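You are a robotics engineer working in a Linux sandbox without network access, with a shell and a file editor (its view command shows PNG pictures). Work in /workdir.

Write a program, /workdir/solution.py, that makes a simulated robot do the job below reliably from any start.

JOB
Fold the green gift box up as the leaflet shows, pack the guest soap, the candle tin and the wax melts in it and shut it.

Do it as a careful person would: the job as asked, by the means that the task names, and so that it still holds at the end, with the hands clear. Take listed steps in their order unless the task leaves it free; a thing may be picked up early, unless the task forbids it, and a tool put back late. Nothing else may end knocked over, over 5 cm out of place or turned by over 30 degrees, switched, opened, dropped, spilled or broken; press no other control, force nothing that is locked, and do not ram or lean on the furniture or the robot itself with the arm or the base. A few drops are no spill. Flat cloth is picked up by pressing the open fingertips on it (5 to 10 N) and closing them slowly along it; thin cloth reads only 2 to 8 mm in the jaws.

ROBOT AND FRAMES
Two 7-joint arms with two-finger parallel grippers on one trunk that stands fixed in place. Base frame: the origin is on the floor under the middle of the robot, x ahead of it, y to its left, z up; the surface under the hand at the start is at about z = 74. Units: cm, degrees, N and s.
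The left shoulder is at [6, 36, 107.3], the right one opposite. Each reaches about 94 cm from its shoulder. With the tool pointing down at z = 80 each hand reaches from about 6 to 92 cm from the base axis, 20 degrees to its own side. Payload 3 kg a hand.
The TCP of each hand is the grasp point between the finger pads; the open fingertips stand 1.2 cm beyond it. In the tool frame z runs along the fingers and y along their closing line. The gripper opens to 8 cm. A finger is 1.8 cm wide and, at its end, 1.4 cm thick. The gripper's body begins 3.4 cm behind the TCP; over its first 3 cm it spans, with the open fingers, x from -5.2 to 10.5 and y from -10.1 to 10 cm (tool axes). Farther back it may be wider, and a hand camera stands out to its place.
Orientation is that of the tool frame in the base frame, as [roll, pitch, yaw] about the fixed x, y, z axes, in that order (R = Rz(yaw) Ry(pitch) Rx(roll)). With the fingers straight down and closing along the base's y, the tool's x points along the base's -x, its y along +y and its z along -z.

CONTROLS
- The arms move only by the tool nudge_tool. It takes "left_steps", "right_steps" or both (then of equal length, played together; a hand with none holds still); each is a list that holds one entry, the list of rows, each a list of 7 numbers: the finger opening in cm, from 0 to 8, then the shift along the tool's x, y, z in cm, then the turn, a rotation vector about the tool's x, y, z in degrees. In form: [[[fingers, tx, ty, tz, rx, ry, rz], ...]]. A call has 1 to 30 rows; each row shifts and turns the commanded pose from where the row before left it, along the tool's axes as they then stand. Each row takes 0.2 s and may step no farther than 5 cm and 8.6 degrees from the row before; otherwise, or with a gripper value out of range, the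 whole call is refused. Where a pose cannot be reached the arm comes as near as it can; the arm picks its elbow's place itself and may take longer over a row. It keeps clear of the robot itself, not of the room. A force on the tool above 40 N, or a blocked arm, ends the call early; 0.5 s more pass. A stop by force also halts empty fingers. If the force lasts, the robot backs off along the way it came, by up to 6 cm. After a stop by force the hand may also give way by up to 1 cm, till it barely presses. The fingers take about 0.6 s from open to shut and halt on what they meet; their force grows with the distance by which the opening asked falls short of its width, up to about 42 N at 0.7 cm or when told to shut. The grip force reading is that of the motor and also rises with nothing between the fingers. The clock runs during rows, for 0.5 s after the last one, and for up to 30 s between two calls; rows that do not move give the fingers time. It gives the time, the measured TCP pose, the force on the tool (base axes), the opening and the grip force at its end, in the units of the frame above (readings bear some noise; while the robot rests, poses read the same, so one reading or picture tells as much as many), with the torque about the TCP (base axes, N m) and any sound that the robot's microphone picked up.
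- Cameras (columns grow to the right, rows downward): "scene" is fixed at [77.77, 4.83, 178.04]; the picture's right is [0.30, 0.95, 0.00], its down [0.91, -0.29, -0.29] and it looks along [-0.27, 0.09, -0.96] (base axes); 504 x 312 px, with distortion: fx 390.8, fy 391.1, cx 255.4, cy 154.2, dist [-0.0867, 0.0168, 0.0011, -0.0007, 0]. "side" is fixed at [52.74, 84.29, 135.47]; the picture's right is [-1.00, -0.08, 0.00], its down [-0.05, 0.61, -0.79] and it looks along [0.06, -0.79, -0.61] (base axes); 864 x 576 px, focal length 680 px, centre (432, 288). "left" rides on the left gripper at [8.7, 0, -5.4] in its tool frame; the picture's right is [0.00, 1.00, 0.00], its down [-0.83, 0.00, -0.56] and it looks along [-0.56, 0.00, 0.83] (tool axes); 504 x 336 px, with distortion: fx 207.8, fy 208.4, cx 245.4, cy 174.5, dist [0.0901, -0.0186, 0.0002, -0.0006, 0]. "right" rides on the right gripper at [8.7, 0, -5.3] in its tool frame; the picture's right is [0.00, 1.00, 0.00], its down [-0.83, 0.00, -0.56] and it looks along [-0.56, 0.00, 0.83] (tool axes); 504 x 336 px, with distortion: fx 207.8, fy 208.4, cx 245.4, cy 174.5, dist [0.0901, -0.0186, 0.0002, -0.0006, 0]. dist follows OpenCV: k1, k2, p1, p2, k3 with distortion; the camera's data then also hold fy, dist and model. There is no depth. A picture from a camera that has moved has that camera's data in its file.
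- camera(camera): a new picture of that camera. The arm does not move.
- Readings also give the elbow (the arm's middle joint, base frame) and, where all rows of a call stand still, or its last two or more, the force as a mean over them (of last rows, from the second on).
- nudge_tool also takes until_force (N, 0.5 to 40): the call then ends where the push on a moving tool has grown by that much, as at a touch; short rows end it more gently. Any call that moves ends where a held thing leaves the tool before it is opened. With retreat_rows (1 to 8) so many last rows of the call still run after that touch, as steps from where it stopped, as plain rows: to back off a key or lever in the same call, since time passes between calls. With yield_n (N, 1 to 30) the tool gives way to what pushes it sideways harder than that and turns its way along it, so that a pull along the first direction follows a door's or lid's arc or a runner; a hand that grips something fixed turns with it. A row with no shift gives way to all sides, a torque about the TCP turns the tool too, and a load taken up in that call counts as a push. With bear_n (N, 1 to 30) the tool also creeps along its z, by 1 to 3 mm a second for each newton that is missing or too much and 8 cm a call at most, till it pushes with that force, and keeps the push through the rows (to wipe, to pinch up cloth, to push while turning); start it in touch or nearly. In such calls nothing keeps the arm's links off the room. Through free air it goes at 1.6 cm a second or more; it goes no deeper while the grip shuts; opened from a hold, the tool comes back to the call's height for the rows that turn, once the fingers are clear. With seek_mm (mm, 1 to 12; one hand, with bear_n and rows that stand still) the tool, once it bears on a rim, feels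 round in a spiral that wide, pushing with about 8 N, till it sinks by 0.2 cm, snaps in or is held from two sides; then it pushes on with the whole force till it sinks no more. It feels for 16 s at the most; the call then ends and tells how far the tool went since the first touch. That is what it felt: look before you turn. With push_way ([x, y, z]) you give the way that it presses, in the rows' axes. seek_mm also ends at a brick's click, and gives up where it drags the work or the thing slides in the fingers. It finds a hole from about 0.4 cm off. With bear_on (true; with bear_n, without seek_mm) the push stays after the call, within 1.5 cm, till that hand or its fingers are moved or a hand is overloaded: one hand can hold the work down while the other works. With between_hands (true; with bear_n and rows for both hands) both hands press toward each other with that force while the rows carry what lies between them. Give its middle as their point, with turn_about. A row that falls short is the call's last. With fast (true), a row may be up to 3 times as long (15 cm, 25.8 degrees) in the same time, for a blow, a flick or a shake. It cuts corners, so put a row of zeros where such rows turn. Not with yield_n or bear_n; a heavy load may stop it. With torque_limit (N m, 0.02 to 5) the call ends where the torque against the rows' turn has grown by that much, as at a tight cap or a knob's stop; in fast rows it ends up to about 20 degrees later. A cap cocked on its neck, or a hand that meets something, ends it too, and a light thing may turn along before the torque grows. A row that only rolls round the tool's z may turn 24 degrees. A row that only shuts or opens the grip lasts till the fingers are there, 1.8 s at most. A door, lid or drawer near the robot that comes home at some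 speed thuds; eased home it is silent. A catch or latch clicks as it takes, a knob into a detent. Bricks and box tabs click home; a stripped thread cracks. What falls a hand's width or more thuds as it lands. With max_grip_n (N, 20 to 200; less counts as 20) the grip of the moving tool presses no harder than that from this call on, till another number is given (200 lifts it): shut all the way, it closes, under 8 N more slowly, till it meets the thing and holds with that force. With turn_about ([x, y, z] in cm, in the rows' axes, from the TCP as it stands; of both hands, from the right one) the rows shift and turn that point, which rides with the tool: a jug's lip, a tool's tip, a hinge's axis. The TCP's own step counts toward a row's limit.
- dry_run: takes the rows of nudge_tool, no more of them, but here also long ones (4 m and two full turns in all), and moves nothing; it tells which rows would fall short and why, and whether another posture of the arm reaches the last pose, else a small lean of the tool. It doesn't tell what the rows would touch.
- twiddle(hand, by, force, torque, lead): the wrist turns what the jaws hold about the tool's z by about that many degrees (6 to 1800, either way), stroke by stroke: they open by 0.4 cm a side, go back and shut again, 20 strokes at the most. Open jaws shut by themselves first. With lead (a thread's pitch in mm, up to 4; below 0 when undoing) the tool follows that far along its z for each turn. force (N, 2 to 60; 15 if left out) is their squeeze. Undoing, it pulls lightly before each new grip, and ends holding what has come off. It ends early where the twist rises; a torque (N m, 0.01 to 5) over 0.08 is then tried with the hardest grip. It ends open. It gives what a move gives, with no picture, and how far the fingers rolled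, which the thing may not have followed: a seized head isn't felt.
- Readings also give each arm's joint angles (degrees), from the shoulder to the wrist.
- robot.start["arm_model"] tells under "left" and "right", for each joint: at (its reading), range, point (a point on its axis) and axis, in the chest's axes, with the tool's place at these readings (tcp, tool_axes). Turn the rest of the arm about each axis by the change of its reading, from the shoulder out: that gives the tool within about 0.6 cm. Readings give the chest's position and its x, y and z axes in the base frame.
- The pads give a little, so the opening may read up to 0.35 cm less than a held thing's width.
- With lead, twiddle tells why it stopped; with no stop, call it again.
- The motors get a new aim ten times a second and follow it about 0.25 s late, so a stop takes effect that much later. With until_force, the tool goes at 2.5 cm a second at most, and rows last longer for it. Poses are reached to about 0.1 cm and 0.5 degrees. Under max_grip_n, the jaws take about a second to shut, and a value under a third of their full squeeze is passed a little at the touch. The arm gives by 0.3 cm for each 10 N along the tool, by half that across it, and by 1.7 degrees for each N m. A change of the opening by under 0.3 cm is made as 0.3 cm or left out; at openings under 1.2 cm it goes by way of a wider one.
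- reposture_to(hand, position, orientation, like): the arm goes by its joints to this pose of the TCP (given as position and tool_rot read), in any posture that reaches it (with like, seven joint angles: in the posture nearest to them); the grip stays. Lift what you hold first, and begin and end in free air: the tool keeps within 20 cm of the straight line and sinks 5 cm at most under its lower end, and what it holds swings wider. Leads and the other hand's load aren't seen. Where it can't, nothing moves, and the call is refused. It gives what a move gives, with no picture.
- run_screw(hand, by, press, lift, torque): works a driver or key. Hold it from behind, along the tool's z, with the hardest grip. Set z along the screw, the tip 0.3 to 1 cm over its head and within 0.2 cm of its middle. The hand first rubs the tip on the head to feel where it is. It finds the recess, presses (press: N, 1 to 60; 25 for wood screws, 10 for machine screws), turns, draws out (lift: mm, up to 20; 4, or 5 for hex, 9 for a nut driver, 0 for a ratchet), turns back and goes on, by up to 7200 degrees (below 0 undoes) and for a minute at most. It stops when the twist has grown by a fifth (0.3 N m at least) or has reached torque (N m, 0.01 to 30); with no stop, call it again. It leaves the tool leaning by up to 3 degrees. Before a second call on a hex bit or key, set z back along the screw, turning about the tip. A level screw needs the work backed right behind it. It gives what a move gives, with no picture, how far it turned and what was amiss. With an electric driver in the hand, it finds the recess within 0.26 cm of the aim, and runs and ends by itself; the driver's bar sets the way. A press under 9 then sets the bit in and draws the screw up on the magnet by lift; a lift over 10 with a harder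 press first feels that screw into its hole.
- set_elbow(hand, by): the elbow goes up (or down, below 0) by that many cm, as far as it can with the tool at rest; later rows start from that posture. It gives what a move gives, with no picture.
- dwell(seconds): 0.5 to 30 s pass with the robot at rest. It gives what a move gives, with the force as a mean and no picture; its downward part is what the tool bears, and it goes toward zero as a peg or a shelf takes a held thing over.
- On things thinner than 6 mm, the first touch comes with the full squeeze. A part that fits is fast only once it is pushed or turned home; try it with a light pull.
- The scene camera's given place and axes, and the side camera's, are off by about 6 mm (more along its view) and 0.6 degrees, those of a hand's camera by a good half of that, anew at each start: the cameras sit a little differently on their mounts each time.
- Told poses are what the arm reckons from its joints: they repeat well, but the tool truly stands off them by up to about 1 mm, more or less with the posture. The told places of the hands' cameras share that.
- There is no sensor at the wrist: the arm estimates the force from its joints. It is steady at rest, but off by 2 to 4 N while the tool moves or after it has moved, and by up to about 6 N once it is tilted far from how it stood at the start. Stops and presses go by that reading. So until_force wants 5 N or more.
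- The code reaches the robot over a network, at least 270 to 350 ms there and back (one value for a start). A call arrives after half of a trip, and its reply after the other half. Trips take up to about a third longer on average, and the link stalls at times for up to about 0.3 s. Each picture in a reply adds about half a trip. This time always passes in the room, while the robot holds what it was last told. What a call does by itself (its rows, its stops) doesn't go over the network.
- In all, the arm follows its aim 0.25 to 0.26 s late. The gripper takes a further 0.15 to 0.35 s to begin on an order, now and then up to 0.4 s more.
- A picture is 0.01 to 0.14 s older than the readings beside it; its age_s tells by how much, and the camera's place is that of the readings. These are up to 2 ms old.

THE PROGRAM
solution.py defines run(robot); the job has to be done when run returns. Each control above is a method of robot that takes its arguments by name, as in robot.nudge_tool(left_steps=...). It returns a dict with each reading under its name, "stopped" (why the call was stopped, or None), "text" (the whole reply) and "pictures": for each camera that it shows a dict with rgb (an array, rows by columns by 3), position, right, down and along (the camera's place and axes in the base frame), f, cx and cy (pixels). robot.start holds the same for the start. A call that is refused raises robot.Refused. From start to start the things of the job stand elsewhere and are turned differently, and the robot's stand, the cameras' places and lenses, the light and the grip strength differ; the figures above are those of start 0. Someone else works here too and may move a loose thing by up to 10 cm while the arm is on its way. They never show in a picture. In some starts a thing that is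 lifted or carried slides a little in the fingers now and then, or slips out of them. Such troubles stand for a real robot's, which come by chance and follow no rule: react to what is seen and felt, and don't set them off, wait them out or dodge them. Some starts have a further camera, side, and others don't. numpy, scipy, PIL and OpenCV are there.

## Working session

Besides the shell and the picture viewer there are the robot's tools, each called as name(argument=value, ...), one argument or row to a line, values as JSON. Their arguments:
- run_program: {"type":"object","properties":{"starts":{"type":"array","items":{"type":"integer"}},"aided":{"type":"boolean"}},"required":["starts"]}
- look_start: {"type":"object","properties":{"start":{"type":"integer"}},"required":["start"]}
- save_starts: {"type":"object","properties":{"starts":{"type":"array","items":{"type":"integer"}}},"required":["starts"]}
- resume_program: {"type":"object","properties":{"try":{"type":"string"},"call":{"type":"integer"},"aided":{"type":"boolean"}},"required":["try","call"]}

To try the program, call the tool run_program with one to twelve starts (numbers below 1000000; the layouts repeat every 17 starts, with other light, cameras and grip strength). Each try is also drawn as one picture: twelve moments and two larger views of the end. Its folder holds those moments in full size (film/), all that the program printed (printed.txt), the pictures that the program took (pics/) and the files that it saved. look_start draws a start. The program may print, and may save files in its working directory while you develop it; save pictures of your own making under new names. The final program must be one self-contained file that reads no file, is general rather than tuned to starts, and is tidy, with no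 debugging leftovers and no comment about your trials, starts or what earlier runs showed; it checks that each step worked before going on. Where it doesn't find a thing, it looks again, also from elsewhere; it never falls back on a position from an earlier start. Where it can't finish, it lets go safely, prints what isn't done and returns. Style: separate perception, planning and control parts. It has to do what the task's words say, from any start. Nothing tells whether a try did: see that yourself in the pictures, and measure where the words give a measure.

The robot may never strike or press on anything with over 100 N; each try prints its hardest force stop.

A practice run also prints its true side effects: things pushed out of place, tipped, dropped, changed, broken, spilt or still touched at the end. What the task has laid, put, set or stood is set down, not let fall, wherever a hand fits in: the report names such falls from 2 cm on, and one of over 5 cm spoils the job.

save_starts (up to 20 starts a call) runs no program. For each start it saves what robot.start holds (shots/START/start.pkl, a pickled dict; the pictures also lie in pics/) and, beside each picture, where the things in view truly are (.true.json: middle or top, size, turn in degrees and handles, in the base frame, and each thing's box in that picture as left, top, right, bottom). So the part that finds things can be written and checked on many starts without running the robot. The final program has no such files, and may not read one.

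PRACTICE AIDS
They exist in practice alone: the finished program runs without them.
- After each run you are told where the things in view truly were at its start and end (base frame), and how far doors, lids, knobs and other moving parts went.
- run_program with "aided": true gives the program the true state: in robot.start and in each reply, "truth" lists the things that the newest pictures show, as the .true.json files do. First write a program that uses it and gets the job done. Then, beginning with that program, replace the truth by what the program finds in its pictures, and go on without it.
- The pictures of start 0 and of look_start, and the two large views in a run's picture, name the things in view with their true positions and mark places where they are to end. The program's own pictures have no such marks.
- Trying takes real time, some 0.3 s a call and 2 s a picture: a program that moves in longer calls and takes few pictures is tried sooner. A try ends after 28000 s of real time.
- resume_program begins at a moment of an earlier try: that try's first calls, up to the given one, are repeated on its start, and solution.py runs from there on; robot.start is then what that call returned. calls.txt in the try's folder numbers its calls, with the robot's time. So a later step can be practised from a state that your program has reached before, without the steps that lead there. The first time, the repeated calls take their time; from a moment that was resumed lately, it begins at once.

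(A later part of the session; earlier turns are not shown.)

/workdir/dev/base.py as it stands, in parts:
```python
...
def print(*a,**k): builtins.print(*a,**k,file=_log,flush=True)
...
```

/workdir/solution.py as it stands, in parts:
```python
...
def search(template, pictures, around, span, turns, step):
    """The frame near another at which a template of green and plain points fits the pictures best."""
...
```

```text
truly, at the start (base frame, cm): green gift box middle [60.3, 12.1, 74.1], turned 7.0 degrees; guest soap middle [62.8, -20.6, 75.1], turned 101.0 degrees; green gift box inside top [60.3, 12.3, 74.3], turned 7.0 degrees; candle tin middle [75.5, -21.7, 75.1], turned 33.0 degrees; wax melts middle [78.4, -7.5, 75.0], turned -159.0 degrees; green gift box inner wall middle [62.3, -4.6, 74.1], turned to 0.0 degrees (shut 90.0, open 0.0); green gift box left front ear middle [51.0, -0.3, 74.1], turned to -0.0 degrees (shut 90.0, open 0.0); green gift box back wall middle [59.0, 23.2, 74.1], turned to -0.0 degrees (shut 90.0, open 0.0); green gift box wall top middle [61.9, -1.8, 74.1], turned to -0.0 degrees (shut 90.0, open 0.0); green gift box left back ear middle [48.4, 21.9, 74.1], turned to 0.0 degrees (shut 90.0, open 0.0); green gift box right back ear middle [69.6, 24.4, 74.1], turned to 0.0 degrees (shut 90.0, open 0.0); green gift box lid middle [57.7, 33.8, 74.1], turned to 0.0 degrees (shut 90.0, open 0.0); green gift box left side middle [49.7, 10.9, 74.1], turned to -0.0 degrees (shut 90.0, open 0.0); green gift box right side middle [70.9, 13.4, 74.1], turned to -0.0 degrees (shut 90.0, open 0.0); green gift box front wall middle [61.6, 1.0, 74.1], turned to -0.0 degrees (shut 90.0, open 0.0); green gift box left lid wing middle [48.1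, 33.0, 74.1], turned to 0.0 degrees (shut 90.0, open 0.0)
truly, at the end (base frame, cm): green gift box middle [54.2, 6.1, 74.1], turned 2.0 degrees; guest soap middle [56.5, 9.6, 75.4], turned 92.0 degrees; green gift box inside top [54.2, 6.2, 74.3], turned 2.0 degrees; candle tin middle [50.5, 8.3, 75.4], turned -54.0 degrees; wax melts middle [54.5, 2.3, 75.3], turned -88.0 degrees; green gift box wall top middle [54.6, -2.3, 79.2], turned to 89.8 degrees (shut 90.0, open 0.0); green gift box right front ear middle [59.8, -2.1, 76.7], turned to 89.6 degrees (shut 90.0, open 0.0); green gift box lid flap middle [54.5, -1.4, 77.0], turned to 86.9 degrees (shut 90.0, open 0.0); green gift box front wall middle [54.6, -2.6, 76.7], turned to 89.4 degrees (shut 90.0, open 0.0); green gift box inner wall middle [54.5, -1.9, 76.7], turned to 89.4 degrees (shut 90.0, open 0.0); green gift box lid middle [54.2, 6.8, 79.1], turned to 92.8 degrees (shut 90.0, open 0.0); green gift box left front ear middle [49.3, -2.5, 76.7], turned to 89.6 degrees (shut 90.0, open 0.0); green gift box right lid wing middle [61.9, 6.8, 77.2], turned to 90.8 degrees (shut 90.0, open 0.0); green gift box right side middle [62.4, 6.4, 76.7], turned to 89.3 degrees (shut 90.0, open 0.0); green gift box left lid wing middle [46.5, 6.2, 77.2], turned to 89.4 degrees (shut 90.0, open 0.0); green gift box left side middle [46.1, 5.8, 76.7], turned to 89.3 degrees (shut 90.0, open 0.0)
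truly, parts that move: green gift box inner wall turns from 90 (shut) to 0 (open) degrees: 0 at the start, 0 to 106.1 on the way, 89.4 at the end; green gift box left front ear turns from 90 (shut) to 0 (open) degrees: -0 at the start, -10 to 166.5 on the way, 89.6 at the end; green gift box back wall turns from 90 (shut) to 0 (open) degrees: -0 at the start, -0.9 to 90.5 on the way, 87.5 at the end; green gift box wall top turns from 90 (shut) to 0 (open) degrees: -0 at the start, -0 to 94.6 on the way, 89.8 at the end; green gift box left back ear turns from 90 (shut) to 0 (open) degrees: 0 at the start, -10.2 to 170.9 on the way, 89.4 at the end; green gift box right back ear turns from 90 (shut) to 0 (open) degrees: 0 at the start, -16.3 to 168.5 on the way, 89.5 at the end; green gift box lid turns from 90 (shut) to 0 (open) degrees: 0 at the start, -1.4 to 92.8 on the way, 92.8 at the end; green gift box left side turns from 90 (shut) to 0 (open) degrees: -0 at the start, -0 to 141.9 on the way, 89.3 at the end
The box is folded, packed and shut.

start 433: the program ran to its end; ended at 1041 s after 482 calls; force stops 0; side effects: none; picture: runs/138_start433/film.png
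truly, at the start (base frame, cm): green gift box middle [61.9, 11.9, 74.1], turned -6.0 degrees; guest soap middle [81.9, -11.3, 75.1], turned 96.0 degrees; green gift box inside top [61.9, 12.1, 74.3], turned -6.0 degrees; candle tin middle [52.3, -14.1, 75.1], turned -71.0 degrees; wax melts middle [67.1, -20.7, 75.0], turned -128.0 degrees; green gift box left side middle [51.3, 13.1, 74.1], turned to 0.0 degrees (shut 90.0, open 0.0); green gift box left back ear middle [52.5, 24.1, 74.1], turned to 0.0 degrees (shut 90.0, open 0.0); green gift box back wall middle [63.1, 23.1, 74.1], turned to -0.0 degrees (shut 90.0, open 0.0); green gift box left front ear middle [50.1, 1.9, 74.1], turned to -0.0 degrees (shut 90.0, open 0.0); green gift box left lid wing middle [54.7, 35.0, 74.1], turned to 0.0 degrees (shut 90.0, open 0.0); green gift box inner wall middle [60.1, -4.8, 74.1], turned to 0.0 degrees (shut 90.0, open 0.0); green gift box front wall middle [60.7, 0.8, 74.1], turned to -0.0 degrees (shut 90.0, open 0.0); green gift box lid middle [64.2, 33.6, 74.1], turned to 0.0 degrees (shut 90.0, open 0.0); green gift box wall top middle [60.4, -2.0, 74.1], turned to -0.0 degrees (shut 90.0, open 0.0); green gift box right side middle [72.5, 10.8, 74.1], turned to 0.0 degrees (shut 90.0, open 0.0); green gift box right back ear middle [73.7, 21.9, 74.1], turned to 0.0 degrees (shut 90.0, open 0.0)
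truly, at the end (base frame, cm): green gift box middle [62.5, 1.9, 74.1], turned -1.0 degrees; guest soap middle [65.0, 5.2, 75.4], turned 89.0 degrees; green gift box inside top [62.5, 2.1, 74.3], turned -1.0 degrees; candle tin middle [59.3, 4.7, 75.4], turned 21.0 degrees; wax melts middle [62.7, -2.0, 75.3], turned -91.0 degrees; green gift box wall top middle [62.3, -6.4, 79.2], turned to 88.9 degrees (shut 90.0, open 0.0); green gift box right front ear middle [67.6, -6.5, 76.7], turned to 89.6 degrees (shut 90.0, open 0.0); green gift box lid flap middle [62.3, -5.6, 76.9], turned to 86.7 degrees (shut 90.0, open 0.0); green gift box front wall middle [62.3, -6.8, 76.7], turned to 89.4 degrees (shut 90.0, open 0.0); green gift box inner wall middle [62.3, -6.0, 76.7], turned to 90.3 degrees (shut 90.0, open 0.0); green gift box lid middle [62.5, 2.6, 79.1], turned to 93.0 degrees (shut 90.0, open 0.0); green gift box left front ear middle [57.1, -6.3, 76.7], turned to 89.6 degrees (shut 90.0, open 0.0); green gift box right lid wing middle [70.2, 2.2, 77.1], turned to 89.4 degrees (shut 90.0, open 0.0); green gift box right side middle [70.7, 1.8, 76.7], turned to 89.3 degrees (shut 90.0, open 0.0); green gift box left lid wing middle [54.8, 2.5, 77.1], turned to 90.3 degrees (shut 90.0, open 0.0); green gift box left side middle [54.3, 2.1, 76.7], turned to 89.3 degrees (shut 90.0, open 0.0)
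truly, parts that move: green gift box left side turns from 90 (shut) to 0 (open) degrees: 0 at the start, 0 to 138.8 on the way, 89.3 at the end; green gift box left back ear turns from 90 (shut) to 0 (open) degrees: 0 at the start, -5 to 166.9 on the way, 89.5 at the end; green gift box back wall turns from 90 (shut) to 0 (open) degrees: -0 at the start, -0.1 to 90.5 on the way, 87.5 at the end; green gift box left front ear turns from 90 (shut) to 0 (open) degrees: -0 at the start, -4.9 to 169.3 on the way, 89.6 at the end; green gift box left lid wing turns from 90 (shut) to 0 (open) degrees: 0 at the start, 0 to 164 on the way, 90.3 at the end; green gift box inner wall turns from 90 (shut) to 0 (open) degrees: 0 at the start, 0 to 107.6 on the way, 90.3 at the end; green gift box front wall turns from 90 (shut) to 0 (open) degrees: -0 at the start, -0.1 to 90.7 on the way, 89.4 at the end; green gift box lid turns from 90 (shut) to 0 (open) degrees: 0 at the start, -1.3 to 93 on the way, 93 at the end
Setback: stopped in row 4 (right hand): the held thing left the tool; the commanded pose is now the measured one
The box is folded, packed and shut.

start 434: the program ran to its end; ended at 918 s after 422 calls; force stops 0; side effects: none; picture: runs/138_start434/film.png
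truly, at the start (base frame, cm): green gift box middle [66.3, 14.7, 74.1], turned 2.0 degrees; guest soap middle [59.3, -25.4, 75.1], turned 88.0 degrees; green gift box inside top [66.3, 14.9, 74.3], turned 2.0 degrees; candle tin middle [70.5, -18.2, 75.1], turned -165.0 degrees; wax melts middle [66.9, -28.1, 75.0], turned -27.0 degrees; green gift box back wall middle [66.0, 25.9, 74.1], turned to -0.0 degrees (shut 90.0, open 0.0); green gift box left back ear middle [55.3, 25.5, 74.1], turned to 0.0 degrees (shut 90.0, open 0.0); green gift box right back ear middle [76.6, 26.1, 74.1], turned to 0.0 degrees (shut 90.0, open 0.0); green gift box lid middle [65.7, 36.5, 74.1], turned to 0.0 degrees (shut 90.0, open 0.0); green gift box left side middle [55.6, 14.4, 74.1], turned to 0.0 degrees (shut 90.0, open 0.0); green gift box left lid wing middle [56.0, 36.6, 74.1], turned to 0.0 degrees (shut 90.0, open 0.0); green gift box right side middle [77.0, 15.0, 74.1], turned to 0.0 degrees (shut 90.0, open 0.0); green gift box right lid wing middle [75.3, 37.1, 74.1], turned to 0.0 degrees (shut 90.0, open 0.0); green gift box front wall middle [66.6, 3.5, 74.1], turned to -0.0 degrees (shut 90.0, open 0.0); green gift box left front ear middle [56.0, 3.1, 74.1], turned to -0.0 degrees (shut 90.0, open 0.0); green gift box lid flap middle [65.4, 46.7, 74.1], turned to 0.0 degrees (shut 90.0, open 0.0)
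truly, at the end (base frame, cm): green gift box middle [61.9, 2.3, 74.1], turned -3.0 degrees; guest soap middle [64.4, 5.4, 75.4], turned 87.0 degrees; green gift box inside top [61.9, 2.4, 74.3], turned -3.0 degrees; candle tin middle [58.2, 5.2, 75.4], turned 132.0 degrees; wax melts middle [61.8, -1.6, 75.3], turned -93.0 degrees; green gift box wall top middle [61.5, -6.1, 79.2], turned to 88.7 degrees (shut 90.0, open 0.0); green gift box right front ear middle [66.8, -6.3, 76.7], turned to 89.6 degrees (shut 90.0, open 0.0); green gift box lid flap middle [61.6, -5.2, 76.9], turned to 86.5 degrees (shut 90.0, open 0.0); green gift box front wall middle [61.5, -6.4, 76.7], turned to 89.4 degrees (shut 90.0, open 0.0); green gift box inner wall middle [61.5, -5.7, 76.7], turned to 90.4 degrees (shut 90.0, open 0.0); green gift box lid middle [61.9, 3.0, 79.0], turned to 93.2 degrees (shut 90.0, open 0.0); green gift box left front ear middle [56.3, -5.8, 76.7], turned to 89.6 degrees (shut 90.0, open 0.0); green gift box right lid wing middle [69.6, 2.3, 77.1], turned to 90.2 degrees (shut 90.0, open 0.0); green gift box right side middle [70.1, 1.9, 76.7], turned to 89.4 degrees (shut 90.0, open 0.0); green gift box left lid wing middle [54.2, 3.0, 77.1], turned to 89.9 degrees (shut 90.0, open 0.0); green gift box left side middle [53.7, 2.7, 76.7], turned to 89.3 degrees (shut 90.0, open 0.0)
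truly, parts that move: green gift box back wall turns from 90 (shut) to 0 (open) degrees: -0 at the start, -0.1 to 90.5 on the way, 87.5 at the end; green gift box left back ear turns from 90 (shut) to 0 (open) degrees: 0 at the start, -4.1 to 167.4 on the way, 89.5 at the end; green gift box right back ear turns from 90 (shut) to 0 (open) degrees: 0 at the start, -15.4 to 166.5 on the way, 89.4 at the end; green gift box lid turns from 90 (shut) to 0 (open) degrees: 0 at the start, -1.4 to 93.2 on the way, 93.2 at the end; green gift box left side turns from 90 (shut) to 0 (open) degrees: 0 at the start, 0 to 138.2 on the way, 89.3 at the end; green gift box left lid wing turns from 90 (shut) to 0 (open) degrees: 0 at the start, 0 to 165 on the way, 89.9 at the end; green gift box right side turns from 90 (shut) to 0 (open) degrees: 0 at the start, 0 to 144.4 on the way, 89.4 at the end; green gift box right lid wing turns from 90 (shut) to 0 (open) degrees: 0 at the start, 0 to 164.3 on the way, 90.2 at the end
The box is folded, packed and shut.

start 435: the program ran to its end; ended at 986 s after 452 calls; force stops 0; side effects: none; picture: runs/138_start435/film.png
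truly, at the start (base frame, cm): green gift box middle [68.9, 3.2, 74.1], turned 11.0 degrees; guest soap middle [51.8, -21.4, 75.1], turned -78.0 degrees; green gift box inside top [68.9, 3.4, 74.3], turned 11.0 degrees; candle tin middle [48.3, -0.5, 75.1], turned -100.0 degrees; wax melts middle [65.7, -23.7, 75.0], turned 92.0 degrees; green gift box back wall middle [66.8, 14.2, 74.1], turned to -0.0 degrees (shut 90.0, open 0.0); green gift box left back ear middle [56.4, 12.1, 74.1], turned to 0.0 degrees (shut 90.0, open 0.0); green gift box lid middle [64.8, 24.6, 74.1], turned to 0.0 degrees (shut 90.0, open 0.0); green gift box left lid wing middle [55.3, 23.1, 74.1], turned to 0.0 degrees (shut 90.0, open 0.0); green gift box left side middle [58.5, 1.2, 74.1], turned to -0.0 degrees (shut 90.0, open 0.0); green gift box right back ear middle [77.3, 16.1, 74.1], turned to 0.0 degrees (shut 90.0, open 0.0); green gift box right lid wing middle [74.2, 26.8, 74.1], turned to 0.0 degrees (shut 90.0, open 0.0); green gift box lid flap middle [62.9, 34.6, 74.1], turned to 0.0 degrees (shut 90.0, open 0.0); green gift box right side middle [79.4, 5.2, 74.1], turned to -0.0 degrees (shut 90.0, open 0.0); green gift box left front ear middle [60.6, -9.9, 74.1], turned to -0.0 degrees (shut 90.0, open 0.0); gift box leaflet middle [93.0, 19.1, 87.3], turned -86.0 degrees
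truly, at the end (base frame, cm): green gift box middle [58.7, 5.5, 74.1], turned 5.0 degrees; guest soap middle [60.8, 8.8, 75.4], turned -85.0 degrees; green gift box inside top [58.6, 5.7, 74.3], turned 5.0 degrees; candle tin middle [54.6, 7.8, 75.4], turned 175.0 degrees; wax melts middle [59.1, 1.8, 75.3], turned 95.0 degrees; green gift box wall top middle [59.4, -2.8, 79.2], turned to 89.7 degrees (shut 90.0, open 0.0); green gift box right front ear middle [64.6, -2.3, 76.7], turned to 89.6 degrees (shut 90.0, open 0.0); green gift box lid flap middle [59.3, -2.0, 77.1], turned to 87.0 degrees (shut 90.0, open 0.0); green gift box front wall middle [59.4, -3.1, 76.7], turned to 89.4 degrees (shut 90.0, open 0.0); green gift box inner wall middle [59.3, -2.4, 76.7], turned to 89.5 degrees (shut 90.0, open 0.0); green gift box lid middle [58.6, 6.2, 79.1], turned to 92.6 degrees (shut 90.0, open 0.0); green gift box left front ear middle [54.1, -3.2, 76.7], turned to 89.6 degrees (shut 90.0, open 0.0); green gift box right lid wing middle [66.3, 6.6, 77.2], turned to 90.3 degrees (shut 90.0, open 0.0); green gift box right side middle [66.8, 6.2, 76.7], turned to 89.3 degrees (shut 90.0, open 0.0); green gift box left lid wing middle [50.9, 5.2, 77.2], turned to 88.7 degrees (shut 90.0, open 0.0); green gift box left side middle [50.5, 4.8, 76.7], turned to 89.3 degrees (shut 90.0, open 0.0)
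truly, parts that move: green gift box back wall turns from 90 (shut) to 0 (open) degrees: -0 at the start, -0.1 to 90.5 on the way, 87.5 at the end; green gift box left back ear turns from 90 (shut) to 0 (open) degrees: 0 at the start, -4.7 to 167.3 on the way, 89.5 at the end; green gift box lid turns from 90 (shut) to 0 (open) degrees: 0 at the start, -1.5 to 92.6 on the way, 92.6 at the end; green gift box left lid wing turns from 90 (shut) to 0 (open) degrees: 0 at the start, 0 to 162.6 on the way, 88.7 at the end; green gift box left side turns from 90 (shut) to 0 (open) degrees: -0 at the start, -0 to 138.7 on the way, 89.3 at the end; green gift box right back ear turns from 90 (shut) to 0 (open) degrees: 0 at the start, -16.4 to 172 on the way, 89.4 at the end; green gift box right lid wing turns from 90 (shut) to 0 (open) degrees: 0 at the start, 0 to 164 on the way, 90.3 at the end; green gift box lid flap turns from 90 (shut) to 0 (open) degrees: 0 at the start, -6.5 to 119.2 on the way, 87 at the end
Setback: stopped in row 4 (right hand): the held thing left the tool; the commanded pose is now the measured one
The box is folded, packed and shut.
```

```bash
cd /workdir && a=$(grep -n '^# Perception' solution.py | head -1 | cut -d: -f1); b=$(grep -n '^# Planning' solution.py | head -1 | cut -d: -f1); grep -n '^# [A-Z]' solution.py | head -40; sed -n "${a},${b}p" solution.py
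```

```text
19:# Geometry
114:# The things of the job
228:# Perception: pictures
292:# Perception: the box
457:# Perception: the table, the leaflet and the items
549:# Planning
554:# Heights of the fingertips above the table.
557:# From the shoulder: how far along the table an item can be lifted, and how far the fingertips get.
562:# Each item's u, v and turn in the box, which is filled from the back.
793:# Control: the arms
1021:# Control: folding
1467:# Control: carrying
1548:# Control: standing back
1592:# The job: looking
1692:# The job: its steps
# Perception: pictures
# ---------------------------------------------------------------------------------------------

class Picture:
    """A camera's picture, balanced so that the table is grey, with the camera's geometry."""

    def __init__(self, camera, data, mount=np.zeros(6)):
        self.camera, self.data = camera, data
        self.remount(mount)
        rgb = cv2.GaussianBlur(np.asarray(data['rgb'], np.float32), (0, 0), 0.8)
        if camera in HANDS:
            rgb = rgb[:int(0.72 * len(rgb))]  # the fingers fill the rest
        light = rgb.sum(axis=2)
        rgb *= 180 / np.median(rgb[light >= np.percentile(light, 70)], axis=0)
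        r, g, b = cv2.split(np.log(rgb + 8))
        self.red, self.yellow = r - g, g - b
        self.warmth = np.maximum(r - b, -0.04)
        self.green = np.clip((g - r - 0.05) / 0.12, 0, 1)
        self.contrast = rgb[..., 1] - 1.3 * rgb[..., 0]

    def remount(self, mount):
        """Correct the camera's given place by a shift and a turn, both in its own axes."""
        axes = np.array([self.data['right'], self.data['down'], self.data['along']], float)
        self.position = np.array(self.data['position']) + mount[:3] @ axes
        self.axes = cv2.Rodrigues(np.radians(mount[3:]))[0] @ axes

    def project(self, points):
        data = self.data
        x, y, z = np.moveaxis((points - self.position) @ self.axes.T, -1, 0)
        z = np.maximum(z, np.hypot(x, y) / 2 + 1e-6)
        x, y = x / z, y / z
        k1, k2, p1, p2, k3 = data.get('dist', np.zeros(5))
        r2 = x * x + y * y
        gain = 1 + r2 * (k1 + r2 * (k2 + r2 * k3))
        x, y = x * gain + 2 * p1 * x * y + p2 * (r2 + 2 * x * x), y * gain + p1 * (r2 + 2 * y * y) + 2 * p2 * x * y
        return np.stack([data['cx'] + data['f'] * x, data['cy'] + data.get('fy', data['f']) * y], axis=-1) - 0.5

    def read(self, layer, points):
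        """A layer's values at a table of points; nan where they are out of view."""
        pixels = self.project(points).astype(np.float32)
        return cv2.remap(layer, pixels, None, cv2.INTER_LINEAR, borderValue=math.nan)


def level_grid(xs, ys, z):
    return np.stack(np.broadcast_arrays(xs[:, None], ys[None, :], z), axis=-1)


def search(template, pictures, around, span, turns, step):
    """The frame near another at which a template of green and plain points fits the pictures best."""
    shifts = level_grid(*[np.arange(-span, span + step / 2, step)] * 2, 0.0).reshape(-1, 1, 3)
    best = (-math.inf, around)
    for by in turns:
        frame, score = Frame(*around.origin[:2], around.yaw + by), 0
        for picture in pictures:
            green, plain = template(frame, picture)
            score += (np.nansum(picture.read(picture.green, green + shifts), axis=1)
                      - np.nansum(picture.read(picture.green, plain + shifts), axis=1))
        top = np.argmax(score)
        if score[top] > best[0]:
            best = (score[top], Frame(*(frame.origin + shifts[top, 0])[:2], frame.yaw))
    return best


# ---------------------------------------------------------------------------------------------
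# Perception: the box
# ---------------------------------------------------------------------------------------------

class Outline:
    """Points along the rims of the box's panels, and which of them a camera sees as green edges."""

    def __init__(self, spacing):
        self.bounds, rims = [], []
        for index, panel in enumerate(PANELS.values()):
            sides = np.roll(panel.corners, -1, axis=0) - panel.corners
            normals = unit(np.cross(sides, UP))
            normals *= np.sign(normals[0] @ (panel.corners[0] - panel.corners.mean(axis=0)))
            self.bounds.append((normals, np.sum(normals * panel.corners, axis=1)))
            for corner, side, normal in zip(panel.corners, sides, normals):
                count = round(np.linalg.norm(side) / spacing)
                rims += [(index, corner + side * (k + 0.5) / count, normal) for k in range(count)]
        self.panel, self.point, self.normal = map(np.array, zip(*rims))
        beyond = self.point + 0.1 * self.normal
        self.cut = ~np.any([np.all(beyond @ normals.T < limits, axis=1) for normals, limits in self.bounds], axis=0)

    def depth(self, placements, eye, points):
        """How far before each point the line of sight meets the box; -inf where it misses."""
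        nearest = np.full(len(points), -np.inf)
        for (R, t), (normals, limits) in zip(placements, self.bounds):
            start, sight = (eye - t) @ R, (points - eye) @ R
            part = (math.copysign(CARD / 2, start[2]) - start[2]) / (sight[:, 2] + 1e-9)
            hit = (part > 0) & np.all((start + part[:, None] * sight) @ normals.T < limits + 0.05, axis=1)
            nearest[hit] = np.maximum(nearest, (1 - part) * np.linalg.norm(sight, axis=1))[hit]
        return nearest

    @staticmethod
    def placed(placements, panel, points):
        R, t = map(np.array, zip(*placements))
        return np.einsum('nij,nj->ni', R[panel], points) + t[panel]

    def edges(self, box, picture):
        """Edges in sight: their panels, places on the blank, places in the room and ways out."""
        placements, eye = box.placements(), picture.position
        R = np.array([R for R, _ in placements])[self.panel]
        face, normal = R[:, :, 2], np.einsum('nij,nj->ni', R, self.normal)
        sight = unit(self.placed(placements, self.panel, self.point) - eye)
        facing = -np.sum(face * sight, axis=1)
        flat = self.point + np.outer(np.sign(facing), CARD / 2 * UP)
        points = self.placed(placements, self.panel, flat)
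        out = unit(np.cross(np.cross(face, normal), sight))
        out *= np.sign(np.sum(out * normal, axis=1))[:, None]
        inside, outside = np.split(self.depth(placements, eye, np.r_[points - 0.2 * out, points + 0.5 * out]), 2)
        bare = self.cut & (np.sum(normal * sight, axis=1) < -0.5) & (outside < 0)
        seen = (inside > -np.inf) & (inside < 1) & (abs(facing) > 0.1) & (bare | (outside == -np.inf))
        return self.panel[seen], flat[seen], points[seen], out[seen]


FINE, COARSE = Outline(0.7), Outline(2.0)


def shows(hinge, angle):
    """Whether the cameras can judge a hinge. From above a low panel looks flat, unless it carries the long lid,
    and the flap hides against the lid."""
    return angle >= {'back wall': 8, 'flap': math.inf}.get(hinge, 25)


def edge_offsets(picture, points, out, reach):
    """How far from each point the green ends: nan out of view, inf where it doesn't within reach."""
    step = 0.08
    along = step * np.arange(-round(reach / step) - 3, round(reach / step) + 4)
    line = points[:, None] + along[:, None] * out[:, None]
    contrast, green = picture.read(picture.contrast, line), picture.read(picture.green, line)
    drop = (contrast[:, :-2] - contrast[:, 2:])[:, 2:-2] * (green[:, :-6] > 0.5)
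    drop *= 1 - 0.4 * (along[3:-3] / reach) ** 2
    peak = np.argmax(np.nan_to_num(drop), axis=1)
    near = abs(np.arange(drop.shape[1]) - peak[:, None]) <= 2
    weights = near * np.maximum(drop - 0.5 * drop.max(axis=1, keepdims=True), 1e-6)
    offsets = weights @ along[3:-3] / weights.sum(axis=1)
    found = (drop.max(axis=1) > 7) & (peak > 0) & (peak < drop.shape[1] - 1)
    return np.where(np.isnan(contrast).any(axis=1), np.nan, np.where(found, offsets, np.inf))


def agreement(box, pictures, reach=0.4):
    """For each edge point in view, from 1 where the picture bears it out to 0 where it doesn't."""
    offsets = np.concatenate([edge_offsets(p, *FINE.edges(box, p)[2:], reach) for p in pictures])
    return 1 / (1 + (offsets[~np.isnan(offsets)] / reach) ** 2)


def support(box, pictures):
    return np.sum(agreement(box, pictures) - 0.35)


def find_box(box, pictures, span, turns, step):
    """The box, folded as it is, wherever it best fits the pictures."""

    def template(frame, picture):
        _, _, points, out = COARSE.edges(box.at(*frame.origin[:2], frame.yaw), picture)
        return points - step * out, points + step * out

    _, frame = search(template, pictures, box, span, turns, step)
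    return box.at(*frame.origin[:2], frame.yaw)


def scan_hinge(box, pictures, hinge, likely):
    """The box with one hinge at the angle that the pictures bear out best; in doubt, near a likely one."""
    return max((box.folded({hinge: angle}) for angle in range(0, 105, 4)),
               key=lambda option: support(option, pictures) - 0.1 * abs(option[hinge] - likely))


def fit_box(box, pictures, reaches, mounts=None):
    """Fit the box's place and hinges to the green edges; given mounts, fit the cameras' too."""
    hinges, cameras = [hinge for hinge, angle in box.angles.items() if shows(hinge, angle)], list(mounts or ())
    guess = np.concatenate([box.origin[:2], [box.yaw], [box[hinge] for hinge in hinges], *(mounts[c] for c in cameras)])
    doubt = np.concatenate([[9, 9, 30], np.full(len(hinges), 4), np.full(6 * len(cameras), 0.15)])

    def unpack(values):
        for camera, mount in zip(cameras, values[3 + len(hinges):].reshape(-1, 6)):
            mounts[camera] = mount
            for picture in pictures:
                if picture.camera == camera:
                    picture.remount(mount)
        return box.at(*values[:3]).folded(dict(zip(hinges, values[3:])))

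    def misses(values):
        placements = unpack(values).placements()
        return np.concatenate([(values - guess) / doubt] + [
            np.sum((picture.project(FINE.placed(placements, panel, flat)) - target) * across, axis=1)
            for picture, panel, flat, target, across in matches])

    values = guess
    for reach in reaches:
        box, matches = unpack(values), []
        for picture in pictures:
            panel, flat, points, out = FINE.edges(box, picture)
            offsets = edge_offsets(picture, points, out, reach)
            found = np.isfinite(offsets)
            panel, flat, points, out = panel[found], flat[found], points[found], out[found]
            target = picture.project(points + offsets[found, None] * out)
            across = unit(picture.project(points + 0.1 * out) - picture.project(points))
            matches.append((picture, panel, flat, target, across))
        values = least_squares(misses, values, loss='soft_l1', f_scale=2 * reach, x_scale=doubt, max_nfev=6).x
    return unpack(values)


def follow_box(guesses, pictures, hinges):
    """The box that the pictures show, given guesses at it and the hinges that may have moved."""

    def starts():
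        for guess in guesses:
            yield guess
            yield find_box(guess, pictures, 12, range(-20, 21, 5), 1.5)

    def fits():
        for start in starts():
            box = fit_box(start, pictures, (1.5, 0.8))
            for hinge in hinges:
                box = scan_hinge(box, pictures, hinge, start[hinge])
            for reaches in ((0.6, 0.3), (1.0, 0.6, 0.3)):
                box = fit_box(box, pictures, reaches)
                yield box

    options = []
    for option in fits():
        options.append(option)
        if np.mean(agreement(option, pictures)) > 0.88:
            break
    return max(options, key=lambda option: support(option, pictures))


# ---------------------------------------------------------------------------------------------
# Perception: the table, the leaflet and the items
# ---------------------------------------------------------------------------------------------

def find_table_edge(pictures, box):
    """The x of the table's near edge, where the yellower floor begins; None if it doesn't show."""
    xs = np.arange(box.origin[0] - 40, box.origin[0], 0.5)
    grid, steps = level_grid(xs, np.arange(-40.0, 50), TABLE), 0
    for picture in pictures:
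        yellow = np.where(picture.read(picture.green, grid) > 0, np.nan, picture.read(picture.yellow, grid))
        steps += np.nansum(np.clip(yellow[:-3] - yellow[3:] - 0.02, 0, 0.06) * (yellow[3:] < 0.06), axis=1)
    return xs[np.argmax(steps)] + 0.75 if steps.max() > 0.8 else None


def find_leaflet(pictures, box):
    """The middle of the leaflet's lower edge, u pointing behind it; None if it doesn't show."""
    drawings = [(v, up, 1.3) for v in (-15, -5, 5, 15) for up in (14.3, 23)] + [(v, 5, 2.4) for v in (-10, 10)]
    patch = [(across, up) for across in (-1, 0, 1) for up in (-1, 0, 1)]
    green = [(v + a * size, up + b * size) for v, up, size in drawings for a, b in patch]
    plain = [(v + 5 * a, up + 4.4 * b) for v, up, _ in drawings for a, b in patch if a or b]
    sheet = np.array([V, U * sin(LEAFLET_LEAN) + UP * cos(LEAFLET_LEAN)])

    def template(frame, _):
        return frame.point(green @ sheet), frame.point(plain @ sheet)

    _, frame = search(template, pictures, Frame(box.origin[0] + 30, box.origin[1] + 10, 0), 27, range(-40, 41, 5), 1.5)
    score, frame = search(template, pictures, frame, 2, range(-5, 6), 0.5)
    return frame if score > 25 else None


Sighting = namedtuple('Sighting', 'score name frame')


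def warm_spots(picture, table_edge):
    """The places on the table that are warmer in colour than the ground round them."""
    grid = level_grid(*(middle + np.arange(-45, 45, 0.5) for middle in picture.position[:2]), TABLE + 1.5)
    warmth = picture.read(picture.warmth, grid)
    usable = ~np.isnan(warmth) & (grid[..., 0] > table_edge + 1)
    warmth = np.where(usable, np.minimum(warmth, 0.3), 0)
    near, round_about = (cv2.GaussianBlur(warmth, (0, 0), blur) / (cv2.GaussianBlur(usable * 1.0, (0, 0), blur) + 1e-6)
                         for blur in (3.5, 8))
    rise = (near - round_about) * ndimage.binary_erosion(usable, iterations=2)
    peaks = (rise == ndimage.maximum_filter(rise, 9)) & (rise > 0.015)
    return [Frame(x, y, 0) for x, y, _ in grid[peaks][np.argsort(-rise[peaks])[:10]]]


def find_items(picture, table_edge, box, known):
    """Where a hand's picture shows each item; it takes less to confirm a known place than to find a new one."""
    spots = warm_spots(picture, table_edge) + list(known.values())
    if box.locked:
        spots += [box.offset(u, v) for u in (-4, 0, 4) for v in (-4, 0, 4)]

    def sighting(name, spot):
        score, frame = fit_item(picture, name, spot, box.floor_under(spot))
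        away = frame.distance(known[name]) if name in known else 5
        if away < 1.5:
            return Sighting(score + 0.2, name, frame if score > 0.66 else known[name])
        return Sighting(score - 0.15 * (away > 13), name, frame)

    sightings = [max((sighting(name, spot) for name in ITEMS), key=lambda s: s.score) for spot in spots]
    return {name: frame for score, name, frame in sorted(sightings, key=lambda s: s.score) if score > 0.66}


def fit_item(picture, name, frame, floor):
    """How well, and where near a frame, an item's outline follows a step from its warm colour to the ground's."""
    kind = ITEMS[name]
    for span, step, turns in ((2.4, 0.4, range(0, 180, 10)), (0.4, 0.1, range(-6, 7, 2))):
        shifts = level_grid(*[np.arange(-span, span + step / 2, step)] * 2, floor).reshape(-1, 1, 3)
        options = []
        for by in [0] if kind.round else turns:
            turned = frame.offset(0, 0, by)
            rim, out = turned.point(rim_of(kind)), turned.way(rim_normals(kind))
            rim[:, 2] += kind.height * (np.sum((picture.position - rim) * out, axis=1) < 0)
            across = (0.15 + step / 2) * out
            inside, outside = (picture.read(picture.warmth, rim + way * across + shifts) for way in (-1, 1))
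            clear = ~(outside > 0.45)  # of the other items
            steps = np.nan_to_num(inside - outside) * clear
            scores = np.tanh(steps / kind.contrast).sum(axis=1) / np.maximum(clear.sum(axis=1), 0.75 * len(rim))
            merits = scores + np.minimum(steps, 0.3).mean(axis=1)
            best = np.argmax(merits)
            options.append((merits[best], scores[best], by, shifts[best, 0]))
        _, score, by, shift = max(options, key=lambda option: option[0])
        frame = Frame(*(frame.origin + shift)[:2], frame.yaw + by)
    top = frame.point([part * rim_of(kind) + (floor + kind.height) * UP for part in (0.3, 0.5, 0.7)])
    red = np.mean(np.nan_to_num(picture.read(picture.red, top)))
    return score * ((red > 0.25) == kind.red), frame


def in_view(picture, name, frame):
    return not np.isnan(picture.read(picture.red, frame.point([rim_of(ITEMS[name], 1.5) + UP]))).any()


# ---------------------------------------------------------------------------------------------
# Planning
```

```bash
cd /workdir && python3 - <<'P'
import glob,re
from PIL import Image, ImageDraw
def pic(d,k):
    rights=sorted(glob.glob(d+'/pics/*_right.png'),key=lambda p:int(re.search(r'/(\d+)_right',p).group(1)))
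    im=Image.open(rights[k]).convert('RGB').crop((240,20,504,220)); ImageDraw.Draw(im).text((4,4),d[-3:],fill=(255,0,0))
    return im
tiles=[pic(d,-2) for d in sorted(glob.glob('runs/138_start*'))]+[pic(d,-1) for d in sorted(glob.glob('runs/13[78]_start*'))]
W,H=tiles[0].size
S=Image.new('RGB',(6*W,6*H))
for i,t in enumerate(tiles): S.paste(t,((i%6)*W,(i//6)*H))
S.save('v/packed138.png'); print(S.size)
P
for d in runs/13[78]_start*; do cmp -s $d/solution.py solution.py || echo "differs $d"; done
grep -c "left the tool" runs/13[78]_start*/printed.txt | grep -v ':0'; grep Setback runs/13[78]_start*/printed.txt | grep -v "left the tool"
grep -n "open(\|pickle\|truth\|import os\|\.json\|print(" solution.py; md5sum solution.py
```

```text
(1584, 1200)
runs/137_start415/printed.txt:1
runs/137_start417/printed.txt:1
runs/137_start418/printed.txt:2
runs/137_start421/printed.txt:1
runs/138_start433/printed.txt:1
runs/138_start435/printed.txt:1
runs/137_start414/printed.txt:Setback: the fingers came down on something
runs/138_start425/printed.txt:Setback: the guest soap is not squarely in the jaws
1758:            print('Setback: %s' % setback)
1914:        print('The box is folded, packed and shut.')
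1916:        print('Stopped: %s. Not done: %s.' % (trouble, ', '.join(job.not_done())))
6bd0e28be03a85766a122fcc7f254f12  solution.py
```

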